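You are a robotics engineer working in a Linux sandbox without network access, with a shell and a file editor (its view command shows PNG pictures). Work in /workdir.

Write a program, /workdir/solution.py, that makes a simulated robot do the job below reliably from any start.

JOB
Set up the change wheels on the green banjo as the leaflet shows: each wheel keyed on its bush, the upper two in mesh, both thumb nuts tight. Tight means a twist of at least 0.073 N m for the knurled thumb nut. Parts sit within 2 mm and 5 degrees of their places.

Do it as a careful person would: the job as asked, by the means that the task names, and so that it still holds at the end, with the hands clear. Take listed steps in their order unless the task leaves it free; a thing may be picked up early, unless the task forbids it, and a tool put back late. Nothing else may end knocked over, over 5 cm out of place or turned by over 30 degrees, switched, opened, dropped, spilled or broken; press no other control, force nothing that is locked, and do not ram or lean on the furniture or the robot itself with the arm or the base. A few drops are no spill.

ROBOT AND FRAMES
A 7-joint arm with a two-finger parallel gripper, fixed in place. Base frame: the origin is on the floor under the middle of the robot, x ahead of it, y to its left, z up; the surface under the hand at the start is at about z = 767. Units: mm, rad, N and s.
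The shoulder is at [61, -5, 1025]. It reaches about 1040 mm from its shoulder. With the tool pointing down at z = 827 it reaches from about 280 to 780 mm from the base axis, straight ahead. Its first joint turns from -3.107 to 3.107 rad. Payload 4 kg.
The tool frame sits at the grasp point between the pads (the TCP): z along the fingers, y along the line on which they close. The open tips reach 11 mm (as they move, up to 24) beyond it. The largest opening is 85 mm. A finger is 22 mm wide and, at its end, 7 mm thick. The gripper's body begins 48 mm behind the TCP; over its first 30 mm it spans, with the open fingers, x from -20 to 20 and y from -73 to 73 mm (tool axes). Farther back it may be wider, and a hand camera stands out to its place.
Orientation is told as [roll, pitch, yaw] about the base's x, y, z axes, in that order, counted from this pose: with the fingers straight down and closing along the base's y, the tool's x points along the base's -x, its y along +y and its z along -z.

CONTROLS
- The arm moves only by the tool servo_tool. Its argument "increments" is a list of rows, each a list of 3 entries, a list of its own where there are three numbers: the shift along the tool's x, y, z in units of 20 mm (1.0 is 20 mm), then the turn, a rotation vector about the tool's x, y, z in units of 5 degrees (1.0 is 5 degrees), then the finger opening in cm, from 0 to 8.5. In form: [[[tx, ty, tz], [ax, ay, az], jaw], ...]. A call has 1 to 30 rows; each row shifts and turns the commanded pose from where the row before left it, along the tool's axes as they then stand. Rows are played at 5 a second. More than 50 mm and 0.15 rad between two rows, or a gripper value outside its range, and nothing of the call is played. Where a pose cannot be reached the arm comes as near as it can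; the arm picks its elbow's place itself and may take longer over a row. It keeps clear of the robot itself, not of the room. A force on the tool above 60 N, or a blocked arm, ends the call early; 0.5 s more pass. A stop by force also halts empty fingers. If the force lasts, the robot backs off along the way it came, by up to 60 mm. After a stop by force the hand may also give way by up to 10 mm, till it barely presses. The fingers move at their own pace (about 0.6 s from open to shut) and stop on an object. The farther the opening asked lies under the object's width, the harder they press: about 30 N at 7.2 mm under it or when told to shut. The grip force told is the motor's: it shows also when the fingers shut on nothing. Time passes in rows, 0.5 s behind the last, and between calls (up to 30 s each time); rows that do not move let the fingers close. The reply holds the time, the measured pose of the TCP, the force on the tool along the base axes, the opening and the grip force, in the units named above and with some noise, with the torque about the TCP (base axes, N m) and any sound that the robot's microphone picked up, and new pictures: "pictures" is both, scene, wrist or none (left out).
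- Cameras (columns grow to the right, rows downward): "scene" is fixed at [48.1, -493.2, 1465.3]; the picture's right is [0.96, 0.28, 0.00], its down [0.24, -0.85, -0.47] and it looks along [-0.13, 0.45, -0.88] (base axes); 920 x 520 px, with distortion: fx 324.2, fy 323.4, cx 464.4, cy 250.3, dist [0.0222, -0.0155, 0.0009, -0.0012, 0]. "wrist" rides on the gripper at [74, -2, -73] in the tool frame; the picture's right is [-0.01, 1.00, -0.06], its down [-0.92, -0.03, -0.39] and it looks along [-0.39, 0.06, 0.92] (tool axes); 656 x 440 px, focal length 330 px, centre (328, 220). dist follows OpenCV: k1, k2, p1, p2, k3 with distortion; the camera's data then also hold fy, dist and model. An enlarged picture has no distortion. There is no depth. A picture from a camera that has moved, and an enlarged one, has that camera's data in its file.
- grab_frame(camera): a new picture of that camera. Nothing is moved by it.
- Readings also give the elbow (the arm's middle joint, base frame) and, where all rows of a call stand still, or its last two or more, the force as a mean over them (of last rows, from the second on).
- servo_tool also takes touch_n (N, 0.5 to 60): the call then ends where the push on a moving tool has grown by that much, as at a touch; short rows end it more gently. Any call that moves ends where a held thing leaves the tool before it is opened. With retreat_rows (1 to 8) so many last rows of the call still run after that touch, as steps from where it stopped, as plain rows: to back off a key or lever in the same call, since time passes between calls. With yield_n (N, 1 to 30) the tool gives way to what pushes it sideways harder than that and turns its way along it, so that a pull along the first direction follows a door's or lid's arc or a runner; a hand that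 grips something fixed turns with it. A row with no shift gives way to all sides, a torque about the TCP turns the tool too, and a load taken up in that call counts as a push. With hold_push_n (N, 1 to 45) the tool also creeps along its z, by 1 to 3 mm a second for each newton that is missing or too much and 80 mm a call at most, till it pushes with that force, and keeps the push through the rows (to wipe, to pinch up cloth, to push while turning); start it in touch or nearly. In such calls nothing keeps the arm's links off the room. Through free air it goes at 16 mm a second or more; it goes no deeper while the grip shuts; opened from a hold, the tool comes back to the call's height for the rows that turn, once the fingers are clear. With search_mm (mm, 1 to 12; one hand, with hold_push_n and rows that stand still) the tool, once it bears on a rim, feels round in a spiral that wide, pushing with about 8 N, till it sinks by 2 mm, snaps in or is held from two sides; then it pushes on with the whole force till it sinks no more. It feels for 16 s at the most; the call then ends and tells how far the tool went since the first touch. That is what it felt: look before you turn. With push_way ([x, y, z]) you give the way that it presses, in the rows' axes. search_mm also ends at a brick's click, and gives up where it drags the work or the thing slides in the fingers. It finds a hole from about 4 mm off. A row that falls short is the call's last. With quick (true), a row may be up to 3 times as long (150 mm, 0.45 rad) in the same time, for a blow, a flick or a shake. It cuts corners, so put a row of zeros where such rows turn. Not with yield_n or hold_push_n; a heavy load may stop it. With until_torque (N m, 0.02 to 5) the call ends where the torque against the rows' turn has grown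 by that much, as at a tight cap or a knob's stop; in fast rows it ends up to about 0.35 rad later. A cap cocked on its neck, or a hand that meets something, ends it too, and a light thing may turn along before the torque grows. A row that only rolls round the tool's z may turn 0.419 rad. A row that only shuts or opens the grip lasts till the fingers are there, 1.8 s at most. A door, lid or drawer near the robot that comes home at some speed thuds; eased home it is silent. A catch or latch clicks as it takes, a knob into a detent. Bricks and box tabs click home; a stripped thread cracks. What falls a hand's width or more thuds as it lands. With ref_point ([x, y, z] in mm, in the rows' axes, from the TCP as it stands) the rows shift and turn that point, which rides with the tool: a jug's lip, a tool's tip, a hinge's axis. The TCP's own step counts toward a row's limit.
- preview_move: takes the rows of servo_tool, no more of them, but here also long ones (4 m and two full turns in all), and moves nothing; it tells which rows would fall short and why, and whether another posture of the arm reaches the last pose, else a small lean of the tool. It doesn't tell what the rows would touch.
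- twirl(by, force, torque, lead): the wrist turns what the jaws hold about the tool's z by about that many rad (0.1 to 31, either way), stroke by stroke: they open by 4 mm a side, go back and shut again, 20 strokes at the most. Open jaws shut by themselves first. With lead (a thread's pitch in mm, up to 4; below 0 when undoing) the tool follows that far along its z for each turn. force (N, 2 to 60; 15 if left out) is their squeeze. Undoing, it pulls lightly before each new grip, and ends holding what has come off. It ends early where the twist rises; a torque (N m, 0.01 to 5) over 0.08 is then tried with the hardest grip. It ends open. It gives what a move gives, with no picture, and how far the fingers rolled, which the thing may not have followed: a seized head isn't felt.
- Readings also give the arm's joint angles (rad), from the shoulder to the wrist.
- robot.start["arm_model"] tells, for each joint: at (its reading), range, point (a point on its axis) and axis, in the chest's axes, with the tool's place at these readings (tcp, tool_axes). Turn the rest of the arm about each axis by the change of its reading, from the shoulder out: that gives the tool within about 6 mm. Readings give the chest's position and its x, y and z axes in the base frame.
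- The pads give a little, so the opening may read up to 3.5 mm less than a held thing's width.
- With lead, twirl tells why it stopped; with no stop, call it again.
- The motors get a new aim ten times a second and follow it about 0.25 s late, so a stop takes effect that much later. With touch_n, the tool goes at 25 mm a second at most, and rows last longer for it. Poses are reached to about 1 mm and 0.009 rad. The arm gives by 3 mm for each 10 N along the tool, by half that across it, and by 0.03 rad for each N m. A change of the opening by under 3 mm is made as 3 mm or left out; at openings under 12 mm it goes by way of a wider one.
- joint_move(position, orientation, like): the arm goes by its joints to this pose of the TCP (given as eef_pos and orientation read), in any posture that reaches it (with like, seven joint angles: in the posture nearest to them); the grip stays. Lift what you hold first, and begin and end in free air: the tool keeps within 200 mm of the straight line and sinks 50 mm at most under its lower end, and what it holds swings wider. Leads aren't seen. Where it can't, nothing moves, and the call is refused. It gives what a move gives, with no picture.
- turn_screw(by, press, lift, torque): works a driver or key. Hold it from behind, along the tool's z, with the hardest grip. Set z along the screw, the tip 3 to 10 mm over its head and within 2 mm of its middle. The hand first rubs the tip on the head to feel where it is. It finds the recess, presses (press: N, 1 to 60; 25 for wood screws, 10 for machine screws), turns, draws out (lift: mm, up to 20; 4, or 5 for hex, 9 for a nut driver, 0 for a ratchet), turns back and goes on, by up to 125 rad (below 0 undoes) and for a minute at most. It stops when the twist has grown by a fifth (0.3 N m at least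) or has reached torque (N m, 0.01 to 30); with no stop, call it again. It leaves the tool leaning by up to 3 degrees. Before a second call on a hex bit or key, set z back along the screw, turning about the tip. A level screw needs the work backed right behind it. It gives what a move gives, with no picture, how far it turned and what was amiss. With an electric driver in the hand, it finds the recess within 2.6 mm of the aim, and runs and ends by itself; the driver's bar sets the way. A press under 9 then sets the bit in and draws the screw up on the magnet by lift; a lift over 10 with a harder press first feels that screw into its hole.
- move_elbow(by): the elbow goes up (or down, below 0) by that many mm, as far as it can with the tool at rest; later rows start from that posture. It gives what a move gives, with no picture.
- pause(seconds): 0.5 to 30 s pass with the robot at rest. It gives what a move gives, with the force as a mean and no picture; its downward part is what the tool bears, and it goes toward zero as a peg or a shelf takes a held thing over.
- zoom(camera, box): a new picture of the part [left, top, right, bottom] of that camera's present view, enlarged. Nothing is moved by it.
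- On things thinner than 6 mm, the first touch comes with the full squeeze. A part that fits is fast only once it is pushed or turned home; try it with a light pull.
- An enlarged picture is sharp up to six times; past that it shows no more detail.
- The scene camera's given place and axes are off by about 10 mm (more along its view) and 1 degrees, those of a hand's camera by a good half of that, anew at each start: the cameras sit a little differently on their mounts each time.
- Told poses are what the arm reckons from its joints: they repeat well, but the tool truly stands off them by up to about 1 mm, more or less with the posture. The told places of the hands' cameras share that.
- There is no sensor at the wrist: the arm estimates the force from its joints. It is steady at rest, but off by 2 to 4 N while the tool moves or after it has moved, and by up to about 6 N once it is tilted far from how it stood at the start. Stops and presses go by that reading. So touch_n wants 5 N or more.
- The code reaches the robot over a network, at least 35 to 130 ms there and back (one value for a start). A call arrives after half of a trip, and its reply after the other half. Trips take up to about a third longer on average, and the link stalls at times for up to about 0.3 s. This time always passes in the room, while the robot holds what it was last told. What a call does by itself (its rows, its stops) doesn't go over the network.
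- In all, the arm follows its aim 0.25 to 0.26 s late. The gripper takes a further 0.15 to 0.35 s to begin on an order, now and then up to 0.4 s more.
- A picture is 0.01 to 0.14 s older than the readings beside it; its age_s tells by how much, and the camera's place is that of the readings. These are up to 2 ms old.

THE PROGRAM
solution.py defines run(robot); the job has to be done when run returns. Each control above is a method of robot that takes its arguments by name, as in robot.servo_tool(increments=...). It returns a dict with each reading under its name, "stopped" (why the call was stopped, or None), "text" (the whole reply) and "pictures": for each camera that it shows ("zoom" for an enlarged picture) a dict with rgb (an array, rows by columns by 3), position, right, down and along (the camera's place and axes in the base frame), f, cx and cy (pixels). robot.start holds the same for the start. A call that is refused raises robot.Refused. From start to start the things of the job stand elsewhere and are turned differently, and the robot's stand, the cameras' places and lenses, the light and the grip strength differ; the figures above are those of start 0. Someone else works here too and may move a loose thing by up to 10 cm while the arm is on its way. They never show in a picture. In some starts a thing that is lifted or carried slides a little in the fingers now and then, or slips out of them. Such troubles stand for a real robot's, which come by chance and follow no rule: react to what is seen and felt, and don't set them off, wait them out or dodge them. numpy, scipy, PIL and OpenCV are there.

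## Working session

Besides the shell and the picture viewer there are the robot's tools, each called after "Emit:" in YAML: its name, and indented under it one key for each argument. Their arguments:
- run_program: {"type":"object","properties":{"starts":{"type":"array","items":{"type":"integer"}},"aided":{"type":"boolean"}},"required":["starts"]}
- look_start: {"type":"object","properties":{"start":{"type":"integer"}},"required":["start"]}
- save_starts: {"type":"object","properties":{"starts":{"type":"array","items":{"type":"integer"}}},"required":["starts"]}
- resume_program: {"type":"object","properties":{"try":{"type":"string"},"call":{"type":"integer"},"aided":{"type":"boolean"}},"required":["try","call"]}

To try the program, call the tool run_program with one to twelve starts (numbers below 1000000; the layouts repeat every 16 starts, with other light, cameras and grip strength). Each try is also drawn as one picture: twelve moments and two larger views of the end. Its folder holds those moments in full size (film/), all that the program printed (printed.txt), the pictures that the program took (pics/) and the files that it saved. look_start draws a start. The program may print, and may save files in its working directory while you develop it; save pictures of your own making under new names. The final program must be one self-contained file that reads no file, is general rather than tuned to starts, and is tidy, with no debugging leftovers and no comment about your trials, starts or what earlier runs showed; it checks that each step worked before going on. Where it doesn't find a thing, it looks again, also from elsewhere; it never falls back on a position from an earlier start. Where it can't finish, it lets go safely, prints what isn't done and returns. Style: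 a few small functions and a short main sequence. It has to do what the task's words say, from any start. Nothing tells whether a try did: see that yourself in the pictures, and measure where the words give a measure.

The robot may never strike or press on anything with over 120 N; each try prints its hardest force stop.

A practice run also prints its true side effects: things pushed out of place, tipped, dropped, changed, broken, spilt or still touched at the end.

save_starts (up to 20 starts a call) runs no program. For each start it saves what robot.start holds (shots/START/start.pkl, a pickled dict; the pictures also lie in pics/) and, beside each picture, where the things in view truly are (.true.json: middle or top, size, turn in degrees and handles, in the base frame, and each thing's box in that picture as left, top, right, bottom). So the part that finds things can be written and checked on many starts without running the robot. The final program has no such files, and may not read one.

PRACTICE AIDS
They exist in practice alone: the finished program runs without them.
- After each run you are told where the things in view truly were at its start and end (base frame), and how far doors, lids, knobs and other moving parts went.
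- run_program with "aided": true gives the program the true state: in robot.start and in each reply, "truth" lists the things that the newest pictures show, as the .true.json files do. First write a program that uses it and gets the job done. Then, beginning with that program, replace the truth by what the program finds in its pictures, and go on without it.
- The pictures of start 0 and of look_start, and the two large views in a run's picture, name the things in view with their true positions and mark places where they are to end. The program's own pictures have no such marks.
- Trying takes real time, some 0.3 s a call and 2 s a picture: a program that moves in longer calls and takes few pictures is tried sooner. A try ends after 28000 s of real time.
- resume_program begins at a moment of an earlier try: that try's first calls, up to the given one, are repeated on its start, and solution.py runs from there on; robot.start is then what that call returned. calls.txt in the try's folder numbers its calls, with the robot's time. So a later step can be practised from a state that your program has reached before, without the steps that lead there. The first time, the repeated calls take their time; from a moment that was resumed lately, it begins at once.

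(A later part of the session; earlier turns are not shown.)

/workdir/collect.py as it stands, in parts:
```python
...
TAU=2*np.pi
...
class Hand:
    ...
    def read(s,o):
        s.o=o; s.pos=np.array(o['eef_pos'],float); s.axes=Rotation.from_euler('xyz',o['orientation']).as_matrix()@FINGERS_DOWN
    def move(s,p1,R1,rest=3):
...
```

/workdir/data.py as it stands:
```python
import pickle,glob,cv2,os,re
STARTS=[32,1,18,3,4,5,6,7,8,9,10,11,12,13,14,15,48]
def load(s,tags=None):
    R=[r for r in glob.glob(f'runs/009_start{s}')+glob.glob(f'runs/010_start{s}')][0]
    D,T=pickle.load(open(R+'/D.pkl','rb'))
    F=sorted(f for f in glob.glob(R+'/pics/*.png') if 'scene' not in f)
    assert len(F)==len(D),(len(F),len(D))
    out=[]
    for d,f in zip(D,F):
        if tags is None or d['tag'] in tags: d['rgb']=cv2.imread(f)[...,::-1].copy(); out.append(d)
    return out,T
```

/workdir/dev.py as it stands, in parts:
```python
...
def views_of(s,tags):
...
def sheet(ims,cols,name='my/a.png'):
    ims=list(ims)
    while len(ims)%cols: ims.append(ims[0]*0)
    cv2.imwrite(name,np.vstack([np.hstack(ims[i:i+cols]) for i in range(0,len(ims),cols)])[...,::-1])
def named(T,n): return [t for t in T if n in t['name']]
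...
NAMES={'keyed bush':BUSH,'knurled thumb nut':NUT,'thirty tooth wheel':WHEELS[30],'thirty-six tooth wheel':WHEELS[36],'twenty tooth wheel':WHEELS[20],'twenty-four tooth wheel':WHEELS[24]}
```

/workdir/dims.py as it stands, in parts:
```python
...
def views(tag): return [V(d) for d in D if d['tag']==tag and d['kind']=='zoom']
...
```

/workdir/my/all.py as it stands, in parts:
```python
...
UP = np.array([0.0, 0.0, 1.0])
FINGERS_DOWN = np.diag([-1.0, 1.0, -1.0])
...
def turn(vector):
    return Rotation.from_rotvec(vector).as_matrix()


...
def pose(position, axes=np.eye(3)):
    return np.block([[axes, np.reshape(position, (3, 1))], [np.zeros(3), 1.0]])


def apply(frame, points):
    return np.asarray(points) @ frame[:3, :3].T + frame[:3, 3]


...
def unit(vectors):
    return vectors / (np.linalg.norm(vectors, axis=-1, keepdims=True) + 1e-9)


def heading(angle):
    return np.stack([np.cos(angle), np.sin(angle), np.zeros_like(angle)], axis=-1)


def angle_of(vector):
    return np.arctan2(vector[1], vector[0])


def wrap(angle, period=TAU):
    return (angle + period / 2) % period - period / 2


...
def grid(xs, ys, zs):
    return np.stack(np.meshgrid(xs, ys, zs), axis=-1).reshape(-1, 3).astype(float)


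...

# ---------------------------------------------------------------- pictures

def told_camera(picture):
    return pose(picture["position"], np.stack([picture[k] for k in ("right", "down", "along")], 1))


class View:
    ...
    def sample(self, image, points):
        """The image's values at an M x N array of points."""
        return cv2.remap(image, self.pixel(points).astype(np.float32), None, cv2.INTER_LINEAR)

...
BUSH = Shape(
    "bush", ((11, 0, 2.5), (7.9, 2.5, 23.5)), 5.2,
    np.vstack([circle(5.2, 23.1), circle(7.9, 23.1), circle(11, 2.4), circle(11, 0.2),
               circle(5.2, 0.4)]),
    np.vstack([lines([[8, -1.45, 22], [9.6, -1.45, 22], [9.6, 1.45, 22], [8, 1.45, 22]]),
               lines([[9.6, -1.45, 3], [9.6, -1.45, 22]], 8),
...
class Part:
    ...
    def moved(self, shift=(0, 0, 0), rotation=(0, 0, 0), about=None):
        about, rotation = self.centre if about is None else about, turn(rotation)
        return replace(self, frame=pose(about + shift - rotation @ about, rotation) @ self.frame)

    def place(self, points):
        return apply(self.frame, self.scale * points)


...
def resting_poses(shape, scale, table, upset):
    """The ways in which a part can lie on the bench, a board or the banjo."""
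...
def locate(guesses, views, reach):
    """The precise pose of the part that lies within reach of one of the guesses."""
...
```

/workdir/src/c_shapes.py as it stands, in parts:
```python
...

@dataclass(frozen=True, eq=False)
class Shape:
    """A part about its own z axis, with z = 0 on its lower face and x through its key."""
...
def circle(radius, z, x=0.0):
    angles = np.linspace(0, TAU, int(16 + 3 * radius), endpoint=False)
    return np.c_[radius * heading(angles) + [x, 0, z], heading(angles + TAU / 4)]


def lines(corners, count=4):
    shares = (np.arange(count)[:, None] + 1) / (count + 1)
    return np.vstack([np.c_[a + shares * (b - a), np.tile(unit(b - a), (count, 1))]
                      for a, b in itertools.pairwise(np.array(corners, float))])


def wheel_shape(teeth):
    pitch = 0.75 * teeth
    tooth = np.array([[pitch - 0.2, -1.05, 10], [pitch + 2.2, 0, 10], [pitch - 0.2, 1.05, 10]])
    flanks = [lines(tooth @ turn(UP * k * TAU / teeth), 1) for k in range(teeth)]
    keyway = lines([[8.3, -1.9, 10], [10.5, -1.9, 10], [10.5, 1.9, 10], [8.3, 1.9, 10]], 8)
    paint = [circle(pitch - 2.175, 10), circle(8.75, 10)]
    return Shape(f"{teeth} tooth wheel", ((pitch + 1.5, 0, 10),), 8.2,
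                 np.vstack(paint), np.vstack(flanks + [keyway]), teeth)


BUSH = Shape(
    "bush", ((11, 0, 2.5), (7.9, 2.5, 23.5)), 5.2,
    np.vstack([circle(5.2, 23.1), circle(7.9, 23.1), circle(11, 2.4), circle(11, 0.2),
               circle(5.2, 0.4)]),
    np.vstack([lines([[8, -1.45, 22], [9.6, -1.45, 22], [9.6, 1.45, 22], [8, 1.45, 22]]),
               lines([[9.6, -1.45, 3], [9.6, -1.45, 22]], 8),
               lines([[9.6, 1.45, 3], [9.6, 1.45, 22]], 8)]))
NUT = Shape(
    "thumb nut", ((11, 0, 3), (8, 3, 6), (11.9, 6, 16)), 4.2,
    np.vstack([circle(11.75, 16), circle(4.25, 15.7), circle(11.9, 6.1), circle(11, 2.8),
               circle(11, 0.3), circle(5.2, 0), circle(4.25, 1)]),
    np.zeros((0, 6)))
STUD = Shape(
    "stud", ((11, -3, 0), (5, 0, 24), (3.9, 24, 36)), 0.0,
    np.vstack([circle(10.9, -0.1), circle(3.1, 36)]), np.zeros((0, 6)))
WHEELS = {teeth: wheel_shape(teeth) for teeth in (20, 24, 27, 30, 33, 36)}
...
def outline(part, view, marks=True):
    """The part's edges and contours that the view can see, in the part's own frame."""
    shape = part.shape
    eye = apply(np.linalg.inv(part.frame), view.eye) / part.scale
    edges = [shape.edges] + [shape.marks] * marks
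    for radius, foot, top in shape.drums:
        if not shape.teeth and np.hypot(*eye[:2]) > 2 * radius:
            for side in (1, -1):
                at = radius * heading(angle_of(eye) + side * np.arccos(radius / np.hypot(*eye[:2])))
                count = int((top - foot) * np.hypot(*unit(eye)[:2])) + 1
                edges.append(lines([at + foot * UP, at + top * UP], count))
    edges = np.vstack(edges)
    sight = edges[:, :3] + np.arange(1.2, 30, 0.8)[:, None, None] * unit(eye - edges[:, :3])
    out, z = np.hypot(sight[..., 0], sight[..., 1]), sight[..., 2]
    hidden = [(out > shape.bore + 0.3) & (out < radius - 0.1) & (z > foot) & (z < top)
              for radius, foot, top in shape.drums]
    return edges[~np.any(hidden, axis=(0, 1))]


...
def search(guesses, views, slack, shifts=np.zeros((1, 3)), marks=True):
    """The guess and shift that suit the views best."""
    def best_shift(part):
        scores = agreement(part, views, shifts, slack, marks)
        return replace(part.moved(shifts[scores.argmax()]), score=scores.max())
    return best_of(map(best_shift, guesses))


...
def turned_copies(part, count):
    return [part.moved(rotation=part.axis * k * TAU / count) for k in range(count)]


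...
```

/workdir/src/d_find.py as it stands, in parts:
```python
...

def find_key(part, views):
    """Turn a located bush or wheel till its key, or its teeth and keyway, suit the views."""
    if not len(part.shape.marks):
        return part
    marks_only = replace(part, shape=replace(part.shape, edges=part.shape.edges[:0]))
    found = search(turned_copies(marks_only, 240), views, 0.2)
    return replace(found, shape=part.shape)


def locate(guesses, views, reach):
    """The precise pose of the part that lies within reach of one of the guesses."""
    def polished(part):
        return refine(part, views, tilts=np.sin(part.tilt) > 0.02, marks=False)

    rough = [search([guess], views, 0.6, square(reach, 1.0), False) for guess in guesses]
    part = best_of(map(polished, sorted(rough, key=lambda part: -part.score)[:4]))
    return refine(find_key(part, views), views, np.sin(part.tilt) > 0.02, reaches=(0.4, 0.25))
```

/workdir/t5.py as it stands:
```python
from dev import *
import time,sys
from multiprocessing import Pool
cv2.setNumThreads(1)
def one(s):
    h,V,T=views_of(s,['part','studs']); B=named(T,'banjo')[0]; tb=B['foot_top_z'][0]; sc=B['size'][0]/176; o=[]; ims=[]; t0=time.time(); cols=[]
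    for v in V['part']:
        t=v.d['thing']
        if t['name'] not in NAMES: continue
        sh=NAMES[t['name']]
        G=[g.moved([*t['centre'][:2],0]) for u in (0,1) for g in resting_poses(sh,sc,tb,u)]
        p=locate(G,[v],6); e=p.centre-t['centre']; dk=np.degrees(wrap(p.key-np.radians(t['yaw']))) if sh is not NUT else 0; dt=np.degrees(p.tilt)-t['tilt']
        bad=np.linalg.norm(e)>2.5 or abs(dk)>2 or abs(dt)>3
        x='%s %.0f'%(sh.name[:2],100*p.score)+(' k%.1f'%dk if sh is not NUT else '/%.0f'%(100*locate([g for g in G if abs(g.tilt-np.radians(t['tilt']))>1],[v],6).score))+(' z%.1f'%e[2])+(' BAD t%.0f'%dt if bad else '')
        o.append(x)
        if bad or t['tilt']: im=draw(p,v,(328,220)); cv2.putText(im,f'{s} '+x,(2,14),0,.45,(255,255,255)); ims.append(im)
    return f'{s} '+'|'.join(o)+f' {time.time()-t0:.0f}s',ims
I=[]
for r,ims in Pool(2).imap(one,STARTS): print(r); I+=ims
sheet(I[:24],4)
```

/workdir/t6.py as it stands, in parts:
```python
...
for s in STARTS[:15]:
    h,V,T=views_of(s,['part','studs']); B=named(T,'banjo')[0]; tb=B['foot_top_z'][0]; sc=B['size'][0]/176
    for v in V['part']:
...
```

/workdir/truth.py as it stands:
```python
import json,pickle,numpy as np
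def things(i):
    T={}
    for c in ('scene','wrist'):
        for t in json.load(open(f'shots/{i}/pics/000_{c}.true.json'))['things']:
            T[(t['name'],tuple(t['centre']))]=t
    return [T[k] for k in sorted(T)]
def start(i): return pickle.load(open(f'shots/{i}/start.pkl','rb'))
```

View /workdir/my/a.png

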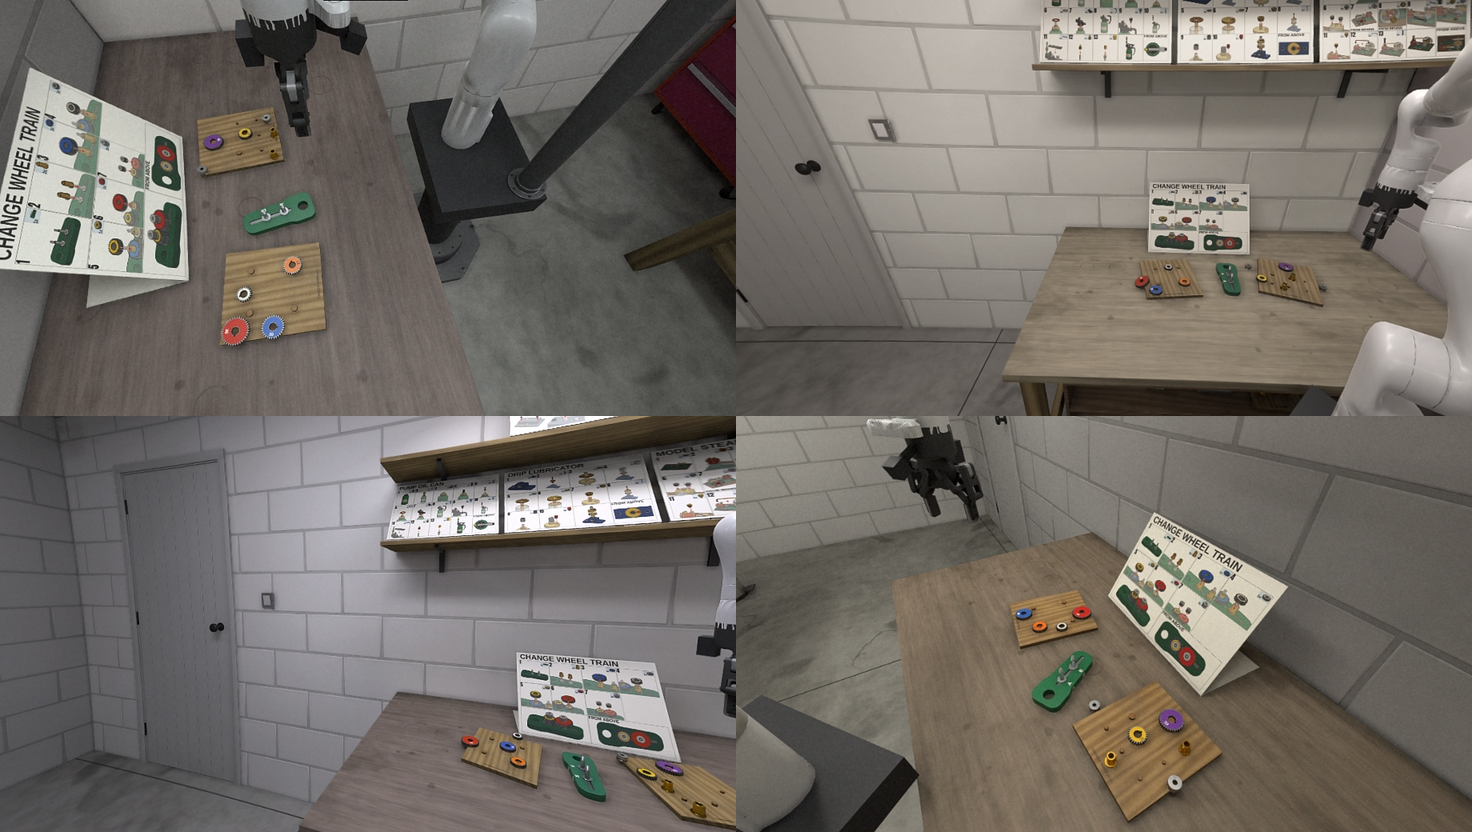

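```bash
cd /workdir && python - <<'E'
import re
p='src/c_shapes.py'; s=open(p).read()
s=s.replace("""    paint = [circle(pitch - 2.175, 10), circle(8.75, 10)]
""","""    paint = [circle(pitch - 2.2, 10), circle(8.8, 10), circle(8.18, 9.7)]
""")
s=s.replace("""    "bush", ((11, 0, 2.5), (7.9, 2.5, 23.5)), 5.2,
    np.vstack([circle(5.2, 23.1), circle(7.9, 23.1), circle(11, 2.4), circle(11, 0.2),
               circle(5.2, 0.4)]),""","""    "bush", ((11.45, 0, 2.5), (8, 2.5, 23.5)), 5.2,
    np.vstack([circle(5.22, 23.1), circle(5.6, 23.5), circle(7.62, 23.5), circle(8, 23.1),
               circle(11.45, 2.2), circle(11.45, 0.2), circle(5.22, 0.4)]),""")
s=s.replace("circle(11.75, 16), circle(4.25, 15.7),","circle(11.73, 16), circle(4.3, 15.7), circle(4.66, 16),")
open(p,'w').write(s)
E
cat > t8.py <<'E'
from dev import *
ims=[]
for s,n in ((4,'keyed'),(1,'keyed'),(7,'knurled'),(32,'knurled'),(48,'knurled'),(1,'twenty tooth'),(5,'twenty-four')):
    h,V,T=views_of(s,['part'])
    for v in V['part']:
        t=v.d['thing']
        if n in t['name'] and (n!='knurled' or t['tilt']): ims.append(v.rgb[:,108:548])
sheet(ims[:9],3)
E
python t8.py
```

```text
(no output)
```

View /workdir/my/a.png

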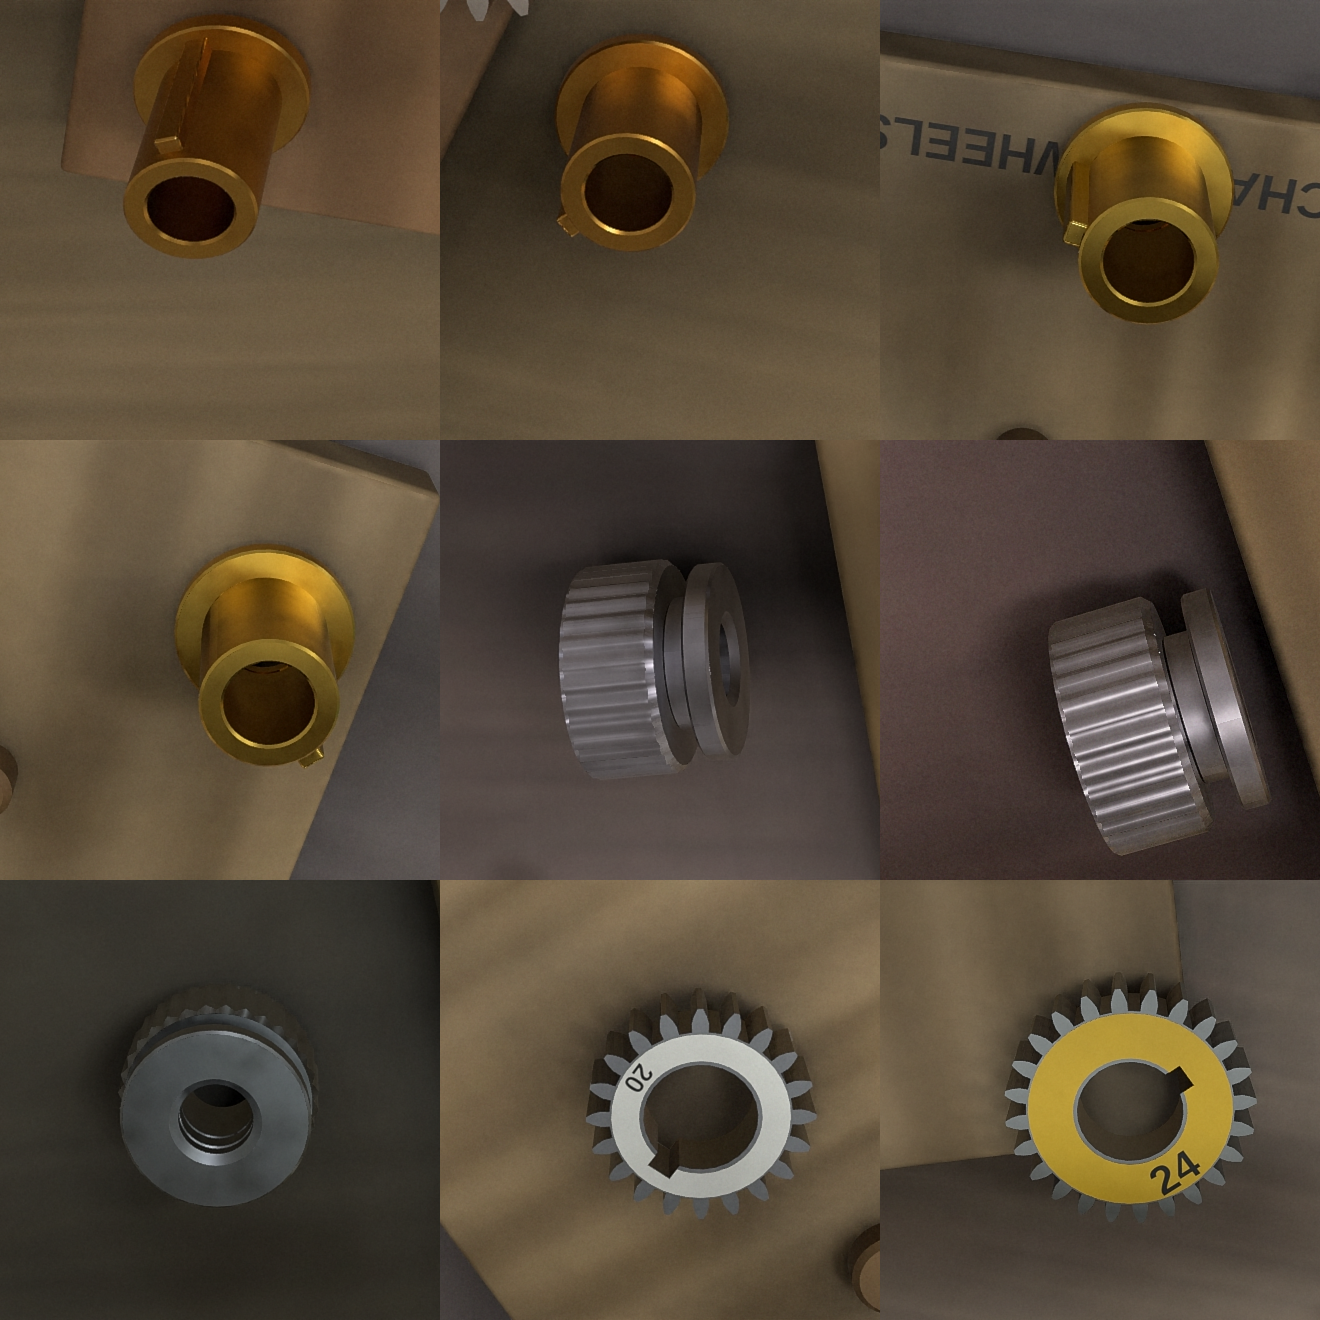

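```bash
cd /workdir && python - <<'E'
p='src/c_shapes.py'; s=open(p).read()
s=s.replace("circle(8.18, 9.7)]","circle(8.18, 10)]")
a=s.index("NUT = Shape("); b=s.index("STUD = Shape(")
s=s[:a]+'''KNURL = [lines(11.9 * heading(k * TAU / 18) + [[0, 0, 6], [0, 0, 16]], 3) for k in range(18)]
NUT = Shape(
    "thumb nut", ((11, 0, 3), (8, 3, 6), (11.9, 6.3, 16)), 4.2,
    np.vstack([circle(11.73, 16), circle(4.3, 15.7), circle(4.66, 16), circle(11.8, 6.8),
               circle(11, 2.9), circle(10.8, 0.1), circle(5.2, 0), circle(4.25, 1), *KNURL]))
'''+s[b:]
s=s.replace("circle(3.1, 36)]), np.zeros((0, 6)))","circle(3.1, 36)]))")
s=s.replace("""@dataclass(frozen=True, eq=False)
class Shape:""","""NO_EDGES = np.zeros((0, 6))


@dataclass(frozen=True, eq=False)
class Shape:""")
s=s.replace("*KNURL]))","*KNURL]),\n    NO_EDGES)").replace("circle(3.1, 36)]))","circle(3.1, 36)]), NO_EDGES)")
s=s.replace("if not shape.teeth and np.hypot","if len(shape.edges) and not shape.teeth and np.hypot")
open(p,'w').write(s)
p='src/d_find.py'; s=open(p).read()
a=s.index("def find_key"); b=s.index("def locate")
s=s[:a]+'''def find_key(part, views):
    """Turn a located bush or wheel till its key, or its teeth and keyway, suit the views."""
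    def support(copy):
        return search([copy], views, 0.2).score * np.sqrt(len(outline(copy, views[0])))

    if part.shape.marks is NO_EDGES:
        return part
    marks_only = replace(part, shape=replace(part.shape, edges=NO_EDGES))
    return replace(max(turned_copies(marks_only, 240), key=support), shape=part.shape)


'''+s[b:]
open(p,'w').write(s)
E
python t5.py
```

```text
32 th 30/20 z1.4 BAD t-1|bu 84 k1.0 z-0.2|th 71/31 z0.7|bu 80 k-2.1 z0.4 BAD t0|24 91 k0.0 z0.6|20 99 k-0.2 z0.6|36 88 k0.1 z-0.0|30 89 k-0.5 z0.2 4s
1 th 71/36 z-0.8|bu 78 k-0.2 z-1.3|24 91 k0.3 z-0.8|bu 85 k0.8 z-1.0|th 70/35 z-0.4|20 97 k-0.6 z-0.4|36 77 k-10.0 z-0.9 BAD t0|30 90 k-0.5 z-1.1 4s
18 th 74/39 z0.8|bu 80 k19.0 z0.5 BAD t0|bu 82 k-1.6 z0.2|24 92 k0.4 z1.4|th 71/42 z0.5|20 100 k0.1 z1.1|30 91 k-0.2 z0.8|36 5 k141.8 z9.7 BAD t-7 4smultiprocessing.pool.RemoteTraceback: 
"""
Traceback (most recent call last):
  File "/workdir/t5.py", line 12, in one
    p=locate(G,[v],6); e=p.centre-t['centre']; dk=np.degrees(wrap(p.key-np.radians(t['yaw']))) if sh is not NUT else 0; dt=np.degrees(p.tilt)-t['tilt']
  File "my/all.py", line 532, in locate
    return refine(find_key(part, views), views, np.sin(part.tilt) > 0.02, reaches=(0.4, 0.25))
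                  ~~~~~~~~^^^^^^^^^^^^^
  File "my/all.py", line 522, in find_key
    return replace(max(turned_copies(marks_only, 240), key=support), shape=part.shape)
                   ~~~^^^^^^^^^^^^^^^^^^^^^^^^^^^^^^^^^^^^^^^^^^^^^
  File "my/all.py", line 517, in support
    return search([copy], views, 0.2).score * np.sqrt(len(outline(copy, views[0])))
           ~~~~~~^^^^^^^^^^^^^^^^^^^^
  File "my/all.py", line 375, in search
    return best_of(map(best_shift, guesses))
  File "my/all.py", line 367, in best_of
    return max(parts, key=lambda part: part.score)
  File "my/all.py", line 373, in best_shift
    scores = agreement(part, views, shifts, slack, marks)
  File "my/all.py", line 359, in agreement
    found = cv2.remap(field, pixels, None, cv2.INTER_LINEAR)
cv2.error: OpenCV(4.12.0) /io/opencv/modules/imgproc/src/imgwarp.cpp:1703: error: (-215:Assertion failed) !_map1.empty() in function 'remap'

"""

The above exception was the direct cause of the following exception:

Traceback (most recent call last):
  File "/workdir/t5.py", line 19, in <module>
    for r,ims in Pool(2).imap(one,STARTS): print(r); I+=ims
                 ~~~~~~~~~~~~^^^^^^^^^^^^
cv2.error: OpenCV(4.12.0) /io/opencv/modules/imgproc/src/imgwarp.cpp:1703: error: (-215:Assertion failed) !_map1.empty() in function 'remap'
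```

View /workdir/my/a.png

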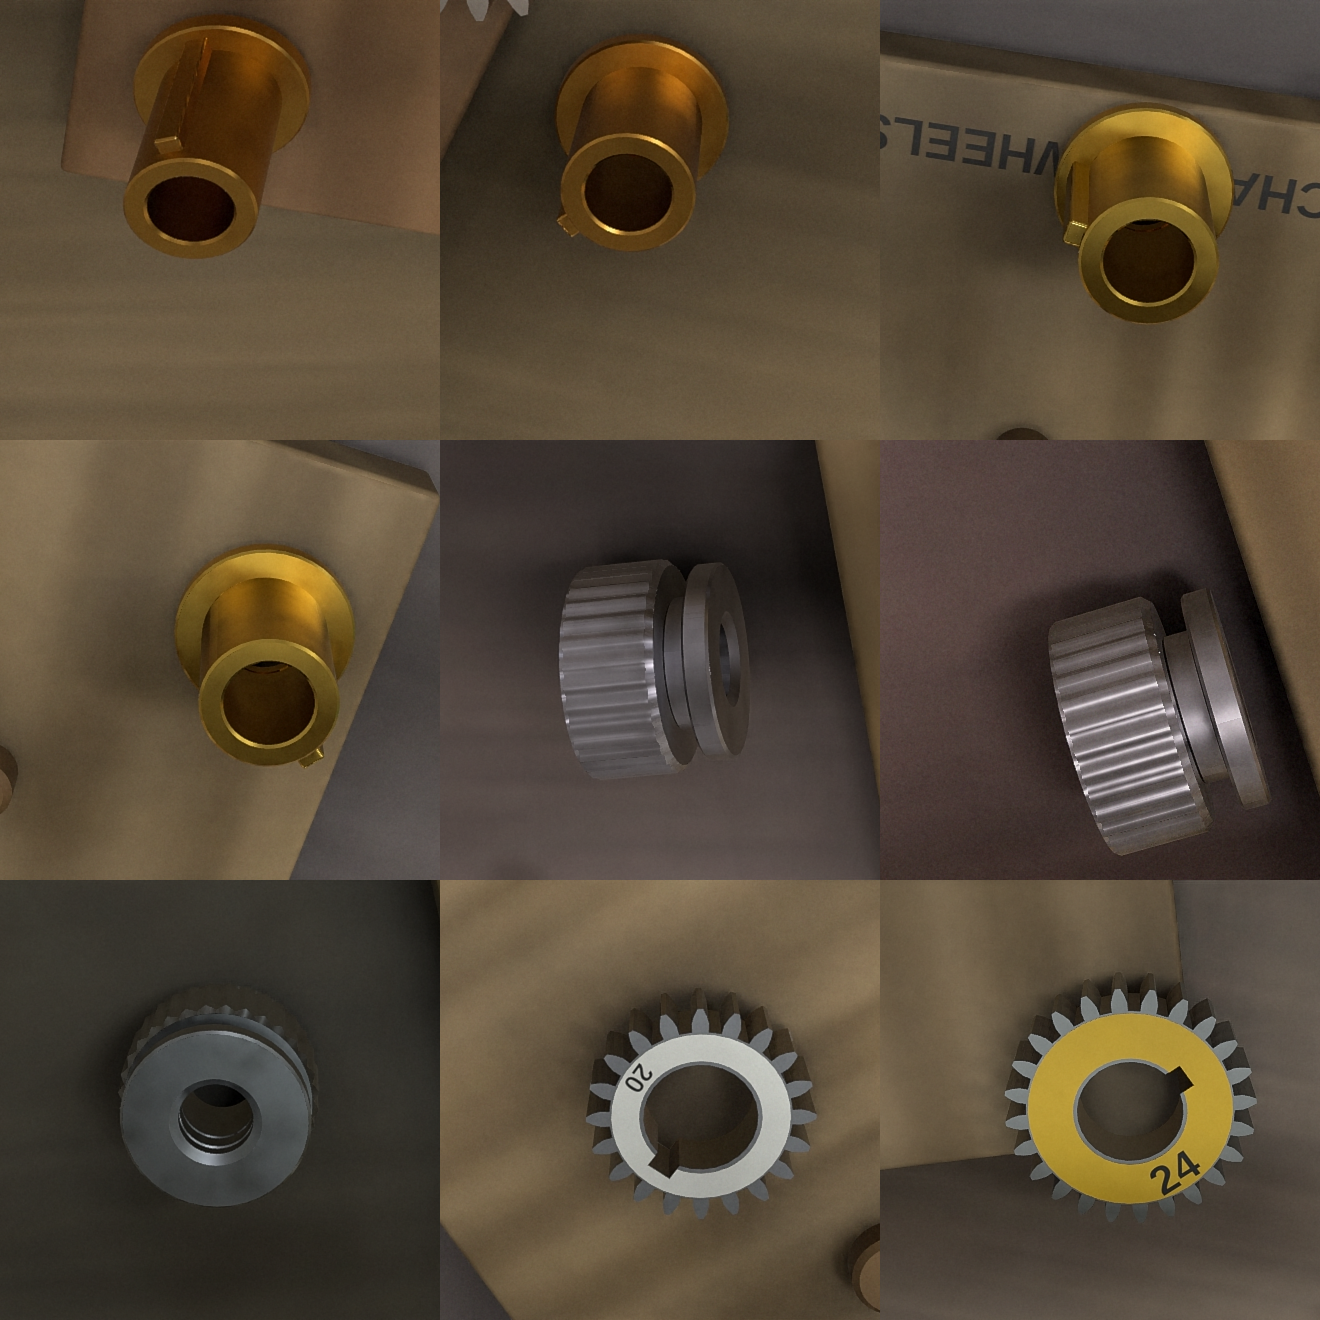

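```bash
cd /workdir && python - <<'E'
p='src/d_find.py'; s=open(p).read()
s=s.replace("""        return search([copy], views, 0.2).score * np.sqrt(len(outline(copy, views[0])))
""","""        count = min(len(outline(copy, view)) for view in views)
        return count and search([copy], views, 0.15).score * count ** 0.3
""").replace("turned_copies(marks_only, 240)","turned_copies(marks_only, 15 * (part.shape.teeth or 20))")
s=s.replace("""    return replace(max(turned_copies(marks_only, 15 * (part.shape.teeth or 20)), key=support), shape=part.shape)
""","""    copies = turned_copies(marks_only, 15 * (part.shape.teeth or 20))
    return replace(max(copies, key=support), shape=part.shape)
""")
open(p,'w').write(s)
p='src/c_shapes.py'; s=open(p).read()
s=s.replace("[9.6, 1.45, 22], [8, 1.45, 22]]),","[9.6, 1.45, 22], [8, 1.45, 22]], 6),")
open(p,'w').write(s)
E
python t5.py
```

```text
32 th 30/20 z1.4 BAD t-1|bu 84 k0.6 z-0.2|th 71/31 z0.7|bu 80 k-1.9 z0.4|24 91 k0.0 z0.6|20 99 k-0.2 z0.5|36 88 k0.1 z-0.0|30 89 k-0.4 z0.2 4s
1 th 71/36 z-0.8|bu 78 k-0.3 z-1.3|24 91 k0.3 z-0.8|bu 85 k0.9 z-1.0|th 70/35 z-0.4|20 97 k-0.6 z-0.4|36 87 k-0.0 z-0.8|30 90 k-0.5 z-1.0 4s
18 th 74/39 z0.8|bu 79 k18.9 z0.5 BAD t0|bu 82 k-1.6 z0.2|24 92 k0.4 z1.4|th 71/42 z0.5|20 100 k0.1 z1.1|30 91 k-0.2 z0.8|36 5 k141.8 z9.7 BAD t-7 4s
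3 th 72/36 z0.4|th 73/37 z0.3|24 89 k0.0 z0.2|bu 82 k-0.7 z0.0|bu 21 k165.9 z-10.4 BAD t104|36 80 k-0.2 z-0.4|20 93 k0.2 z0.6|30 81 k-0.3 z-0.1 5s
4 bu 85 k-2.0 z0.3|th 61/28 z0.4|th 71/39 z0.4|24 90 k-0.2 z0.7|bu 83 k-1.7 z0.2|20 96 k-0.1 z0.6|36 83 k-0.3 z-0.1|30 84 k0.2 z0.7 4s
5 bu 74 k-0.3 z0.2|th 69/27 z0.9|th 68/40 z0.4|bu 82 k-1.5 z0.1|24 92 k0.3 z0.0|20 98 k-0.5 z0.3|36 86 k-0.2 z-0.5|30 85 k-0.4 z-0.3 5s
6 bu 86 k-1.3 z-1.4|24 90 k-0.3 z-0.8|bu 81 k1.4 z-1.6|th 74/33 z-1.1|th 70/40 z-0.7|20 91 k-0.0 z-0.8|30 87 k-0.3 z-0.9|36 82 k-0.4 z-0.9 4s
7 th 65/16 z1.5|bu 78 k-0.5 z0.4|bu 77 k-1.3 z0.4|24 93 k-0.5 z0.6|th 65/39 z1.0|20 95 k0.1 z0.7|30 85 k0.2 z0.2|36 83 k0.1 z0.0 4s
8 bu 82 k0.0 z0.2|bu 85 k-0.4 z0.2|th 68/39 z1.2|24 87 k0.3 z0.8|th 65/39 z1.1|20 90 k0.0 z1.4|30 78 k-0.1 z0.4|36 80 k-0.1 z-0.2 4s
9 bu 84 k-1.3 z-0.1|th 69/41 z0.5|bu 85 k0.9 z-0.3|24 94 k-0.4 z0.7|th 72/38 z0.3|36 90 k0.2 z-0.3|20 101 k-0.1 z0.6|30 91 k-0.5 z0.2 5s
10 bu 76 k-0.2 z0.5|th 69/30 z0.1|24 90 k-0.5 z0.8|th 66/25 z-0.3|bu 73 k-0.2 z0.4|20 95 k0.3 z0.9|36 83 k-0.2 z0.2|30 85 k0.1 z0.0 4s
11 th 6/6 z-5.9 BAD t88|bu 75 k0.9 z-0.2|bu 75 k-0.1 z-0.8|24 90 k-0.2 z-0.1|th 69/32 z-0.1|20 92 k-0.2 z0.3|30 83 k-0.3 z-0.9|36 82 k-0.3 z-0.4 4s
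12 th 73/37 z0.3|bu 85 k0.5 z0.1|bu 85 k-0.3 z0.2|24 91 k-0.4 z0.3|th 71/41 z0.6|36 84 k-0.2 z-0.5|20 95 k-0.2 z0.5|30 88 k0.0 z-0.1 5s
13 th 74/37 z1.1|th 74/47 z1.3|bu 80 k-3.0 z0.0 BAD t0|bu 80 k0.2 z0.4|24 95 k0.2 z1.2|20 98 k0.2 z1.5|36 86 k0.1 z0.2|30 89 k-0.1 z0.4 4s
14 th 71/38 z0.5|bu 76 k-0.2 z-0.3|bu 75 k-0.0 z-0.3|24 90 k-0.3 z0.8|th 71/38 z0.6|20 92 k0.3 z1.0|36 80 k0.2 z-0.0|30 83 k-0.2 z0.2 4s
15 bu 24 k-91.1 z-14.6 BAD t104|th 69/37 z0.2|24 91 k-0.4 z0.3|bu 82 k-0.7 z-0.5|th 69/37 z0.2|36 80 k0.8 z-0.4|30 85 k0.3 z-0.0|20 94 k0.3 z-0.0 4s
48 th 65/52 z1.7 BAD t-0|bu 86 k0.4 z-0.1|th 69/37 z0.7|bu 80 k-1.4 z0.3|24 91 k0.1 z0.7|20 98 k-0.2 z0.8|36 83 k0.3 z-0.2|30 85 k-0.5 z0.4 5s
```

View /workdir/my/a.png

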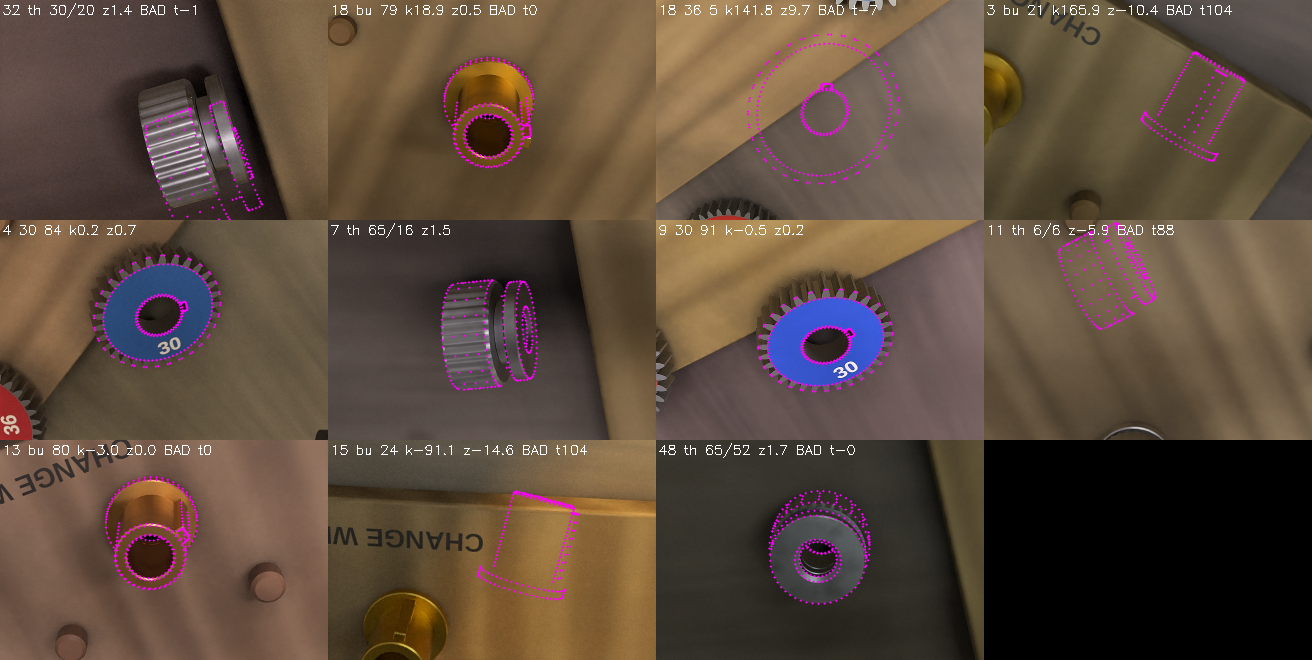

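```bash
cd /workdir && cat > t9.py <<'E'
from dev import *
from multiprocessing import Pool
cv2.setNumThreads(1)
K=40
def patch(p,v,x0,z,rot=0):
    P=grid(x0+np.arange(-160,160)/K,np.arange(-160,160)/K,[z])@turn(UP*rot)
    return v.sample(v.rgb.astype(np.float32),p.place(P).reshape(320,320,3))
def one(s):
    h,V,T=views_of(s,['part']); B=named(T,'banjo')[0]; tb=B['foot_top_z'][0]; sc=B['size'][0]/176; o=[]
    for v in V['part']:
        t=v.d['thing']
        if t['name'] not in NAMES or t['tilt']: continue
        sh=NAMES[t['name']]
        if sh is NUT: continue
        p=locate([g.moved([*t['centre'][:2],0]) for g in resting_poses(sh,sc,tb,0)],[v],6)
        if p.score<.6: continue
        if sh is BUSH:
            p=p.moved(rotation=UP*wrap(np.radians(t['yaw'])-p.key)); o.append(('key',9,patch(p,v,9,22)))
            if abs(wrap(angle_of(v.eye-p.foot)-p.key))<.8:
                P=grid([9.7],np.arange(-160,160)/K,21+np.arange(-160,160)/K).reshape(320,320,3); o.append(('face',21,v.sample(v.rgb.astype(np.float32),p.place(P))))
        else:
            o.append((sh.name,round(.75*sh.teeth),np.mean([patch(p,v,round(.75*sh.teeth),10,k*TAU/sh.teeth) for k in range(sh.teeth)],0)))
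            if sh.teeth in(20,36): o.append(('way'+sh.name,9,patch(p,v,9,10)))
    return o
A={}
for o in Pool(2).map(one,STARTS):
    for n,x,im in o: A.setdefault((n,x),[]).append(im)
ims=[]
for (n,x),L in sorted(A.items()):
    im=np.mean(L,0); im=np.clip((im-im.min())/(im.max()-im.min())*300,0,255).astype(np.uint8)
    for k in range(-3,4):
        for j in range(-3,4): cv2.circle(im,(160+K*k,160+K*j),1,(255,0,255),-1)
    cv2.putText(im,f'{n} x0={x}',(2,14),0,.5,(0,255,255)); ims.append(im)
sheet(ims,4)
E
python t9.py
```

```text
(no output)
```

View /workdir/my/a.png

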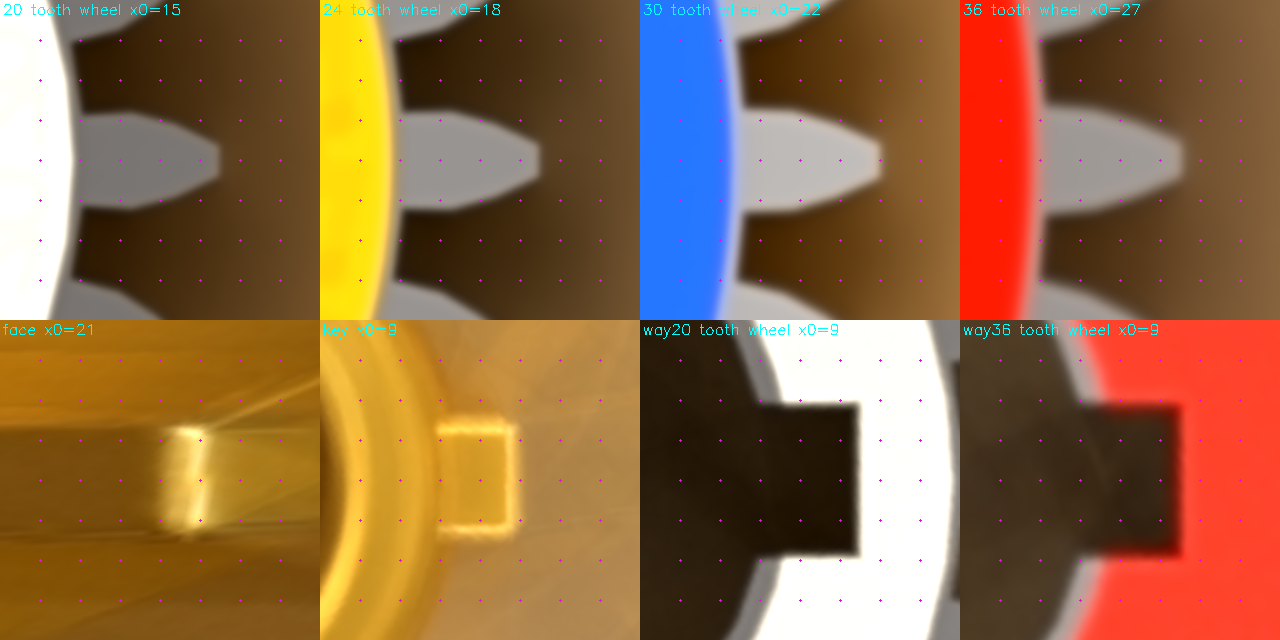

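```bash
cd /workdir && python - <<'E'
p='src/c_shapes.py'; s=open(p).read()
a=s.index("def wheel_shape"); b=s.index("KNURL =")
s=s[:a]+'''def notch(start, end, z, count):
    """Three sides of a tooth, key or keyway; start and end are each a radius and a half width."""
    return lines([[x, side * y, z] for side in (1, -1) for x, y in (start, end)[::side]], count)


def wheel_shape(teeth):
    pitch = 0.75 * teeth
    tooth = notch((pitch + 0.4, 0.93), (pitch + 1.5, 0.42), 10, 1).reshape(-1, 3)
    rim = [(tooth @ turn(UP * k * TAU / teeth)).reshape(-1, 6) for k in range(teeth)]
    paint = [circle(pitch - 2.15, 10), circle(8.8, 10), circle(8.2, 10)]
    return Shape(f"{teeth} tooth wheel", ((pitch + 1.5, 0, 10),), 8.2, np.vstack(paint),
                 np.vstack(rim + [notch((8.3, 1.9), (10.5, 1.9), 10, 8)]), teeth)


BUSH = Shape(
    "bush", ((11.45, 0, 2.5), (8, 2.5, 23.5)), 5.2,
    np.vstack([circle(5.2, 23.1), circle(5.6, 23.5), circle(7.6, 23.5), circle(8, 23.1),
               circle(11.45, 2.2), circle(11.45, 0.2), circle(5.2, 0.4)]),
    np.vstack([notch((8, 1.2), (9.7, 1.2), 22, 5), notch((8, 1.5), (10, 1.5), 21.7, 5)]
              + [lines([[x, y, 3], [x, y, 22]], 5)
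                 for x, y in ((9.7, -1.5), (10, -1.2), (10, 1.2), (9.7, 1.5))]))
'''+s[b:]
open(p,'w').write(s)
E
sed -i 's/locate(G,\[v\],6)/locate(G,[v],10)/' t5.py; python t5.py | cut -c1-200
```

```text
32 th 38/20 z3.1 BAD t-3|bu 85 k0.9 z-0.2|th 71/31 z0.7|bu 79 k-0.6 z0.5|24 92 k0.0 z0.3|20 99 k-0.2 z0.2|36 89 k0.0 z-0.3|30 91 k-0.5 z-0.2 4s
1 th 71/36 z-0.8|bu 79 k0.8 z-1.3|24 92 k0.3 z-1.3|bu 84 k-0.2 z-1.0|th 70/35 z-0.4|20 98 k-0.6 z-0.9|36 88 k-0.1 z-1.1|30 92 k-0.5 z-1.4 4s
18 th 74/39 z0.8|bu 78 k-0.4 z0.7|bu 81 k-0.4 z0.2|24 93 k0.4 z0.9|th 71/42 z0.5|20 101 k0.2 z0.6|30 93 k-0.2 z0.4|36 5 k-137.9 z8.6 BAD t-6 4s
3 th 72/36 z0.4|th 73/37 z0.3|24 91 k0.1 z-0.1|bu 80 k0.6 z0.0|bu 38 k178.0 z-1.3 BAD t104|36 81 k0.1 z-0.5|20 95 k0.2 z0.2|30 83 k-0.5 z-0.3 4s
4 bu 85 k-0.8 z0.3|th 61/28 z0.4|th 71/39 z0.4|24 93 k-0.2 z0.3|bu 81 k-0.6 z0.3|20 97 k0.0 z0.1|36 84 k-0.3 z-0.3|30 83 k0.2 z0.3 4s
5 bu 75 k0.4 z0.2|th 69/27 z0.9|th 68/40 z0.4|bu 81 k-0.1 z0.2|24 93 k0.5 z-0.3|20 99 k-0.5 z-0.2|36 90 k-0.0 z-0.6|30 89 k-0.3 z-0.6 4s
6 bu 86 k0.0 z-1.3|24 92 k-0.2 z-1.3|bu 78 k0.6 z-1.6|th 74/33 z-1.1|th 70/40 z-0.7|20 92 k-0.0 z-1.3|30 89 k-0.3 z-1.1|36 83 k-0.5 z-1.1 4s
7 th 65/16 z1.5|bu 80 k0.6 z0.4|bu 76 k-0.4 z0.5|24 95 k-0.4 z0.2|th 65/39 z1.0|20 95 k0.1 z0.3|30 87 k0.2 z-0.1|36 84 k0.0 z-0.2 4s
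8 bu 83 k1.0 z0.2|bu 82 k-0.4 z0.2|th 68/39 z1.2|24 89 k0.2 z0.6|th 65/39 z1.1|20 91 k0.1 z0.7|30 81 k-0.3 z0.3|36 83 k-0.4 z-0.2 4s
9 bu 83 k-0.2 z-0.0|th 69/41 z0.5|bu 82 k-0.8 z-0.3|24 95 k-0.4 z0.1|th 72/38 z0.3|36 94 k0.4 z-0.5|20 101 k-0.0 z0.1|30 91 k-0.5 z-0.2 4s
10 bu 75 k-1.0 z0.5|th 69/30 z0.1|24 92 k-0.5 z0.4|th 66/25 z-0.3|bu 75 k-1.0 z0.4|20 95 k0.3 z0.4|36 84 k-0.3 z-0.1|30 86 k0.1 z-0.3 3s
11 th 11/6 z-5.0 BAD t93|bu 74 k-0.3 z-0.2|bu 74 k1.1 z-0.8|24 92 k-0.2 z-0.5|th 69/32 z-0.1|20 93 k-0.3 z-0.0|30 85 k-0.3 z-1.0|36 81 k-0.3 z-0.3 4s
12 th 73/37 z0.3|bu 82 k-0.6 z0.2|bu 86 k0.4 z0.3|24 93 k-0.4 z-0.1|th 71/41 z0.6|36 87 k-0.3 z-0.7|20 96 k-0.2 z-0.1|30 90 k0.1 z-0.3 4s
13 th 74/37 z1.1|th 74/47 z1.3|bu 78 k-1.4 z0.0|bu 76 k0.4 z0.4|24 96 k0.2 z0.7|20 100 k0.3 z1.0|36 91 k-0.1 z0.1|30 92 k0.1 z0.2 3s
14 th 71/38 z0.5|bu 74 k0.1 z-0.3|bu 76 k-0.6 z-0.2|24 92 k-0.3 z0.4|th 71/38 z0.6|20 94 k0.2 z0.6|36 82 k-0.0 z-0.1|30 85 k-0.3 z0.1 3s
15 bu 22 k74.6 z-16.1 BAD t98|th 69/37 z0.2|24 92 k-0.4 z-0.1|bu 81 k-0.7 z-0.6|th 69/37 z0.2|36 83 k0.6 z-0.5|30 86 k0.3 z-0.4|20 96 k0.3 z-0.5 3s
48 th 65/52 z1.7 BAD t-0|bu 87 k1.0 z-0.1|th 69/37 z0.7|bu 80 k-0.5 z0.5|24 93 k0.1 z0.3|20 100 k-0.2 z0.4|36 86 k0.1 z-0.3|30 88 k-0.5 z0.0 4s
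```

```bash
cd /workdir && cat > t10.py <<'E'
from dev import *
from truth import start
ims=[]
for i in range(56):
    s=start(i); c=s['pictures']['scene']; T=pose(s['eef_pos'],Rotation.from_euler('xyz',s['orientation']).as_matrix()@FINGERS_DOWN); C=told_camera(c)
    def px(P):
        l=apply(np.linalg.inv(C)@T,P); return np.array([c['cx'],c['cy']])+c['f']*l[...,:2]/l[...,2:],l[...,2]
    p,z=px(np.array([0,0,-90.])); H,W=c['rgb'].shape[:2]; r=140*c['f']/z
    e=unit(apply(np.linalg.inv(T),C[:3,3])-[0,0,-90])
    if z>0 and r*.6<p[0]<W-r*.6 and r*.6<p[1]<H-r*.6:
        k=160/r; im=cv2.warpAffine(c['rgb'],np.array([[k,0,160-k*p[0]],[0,k,160-k*p[1]]]),(320,320),flags=cv2.INTER_CUBIC)
        im=(255*(im/255.)**.6).astype(np.uint8)
        for P in grid([-100,-50,0,50,100],[0],[-200,-150,-100,-50,0]): q=(px(P)[0]-p)*k+160; cv2.circle(im,(int(q[0]),int(q[1])),1,(255,0,0) if P[0]>0 else (0,255,0),-1)
        cv2.putText(im,f'{i} {e}',(2,14),0,.45,(255,255,0)); ims.append((r,im))
ims.sort(key=lambda a:-a[0]); print(len(ims)); sheet([a[1] for a in ims[:8]],4)
E
python t10.py
```

```text
41
```

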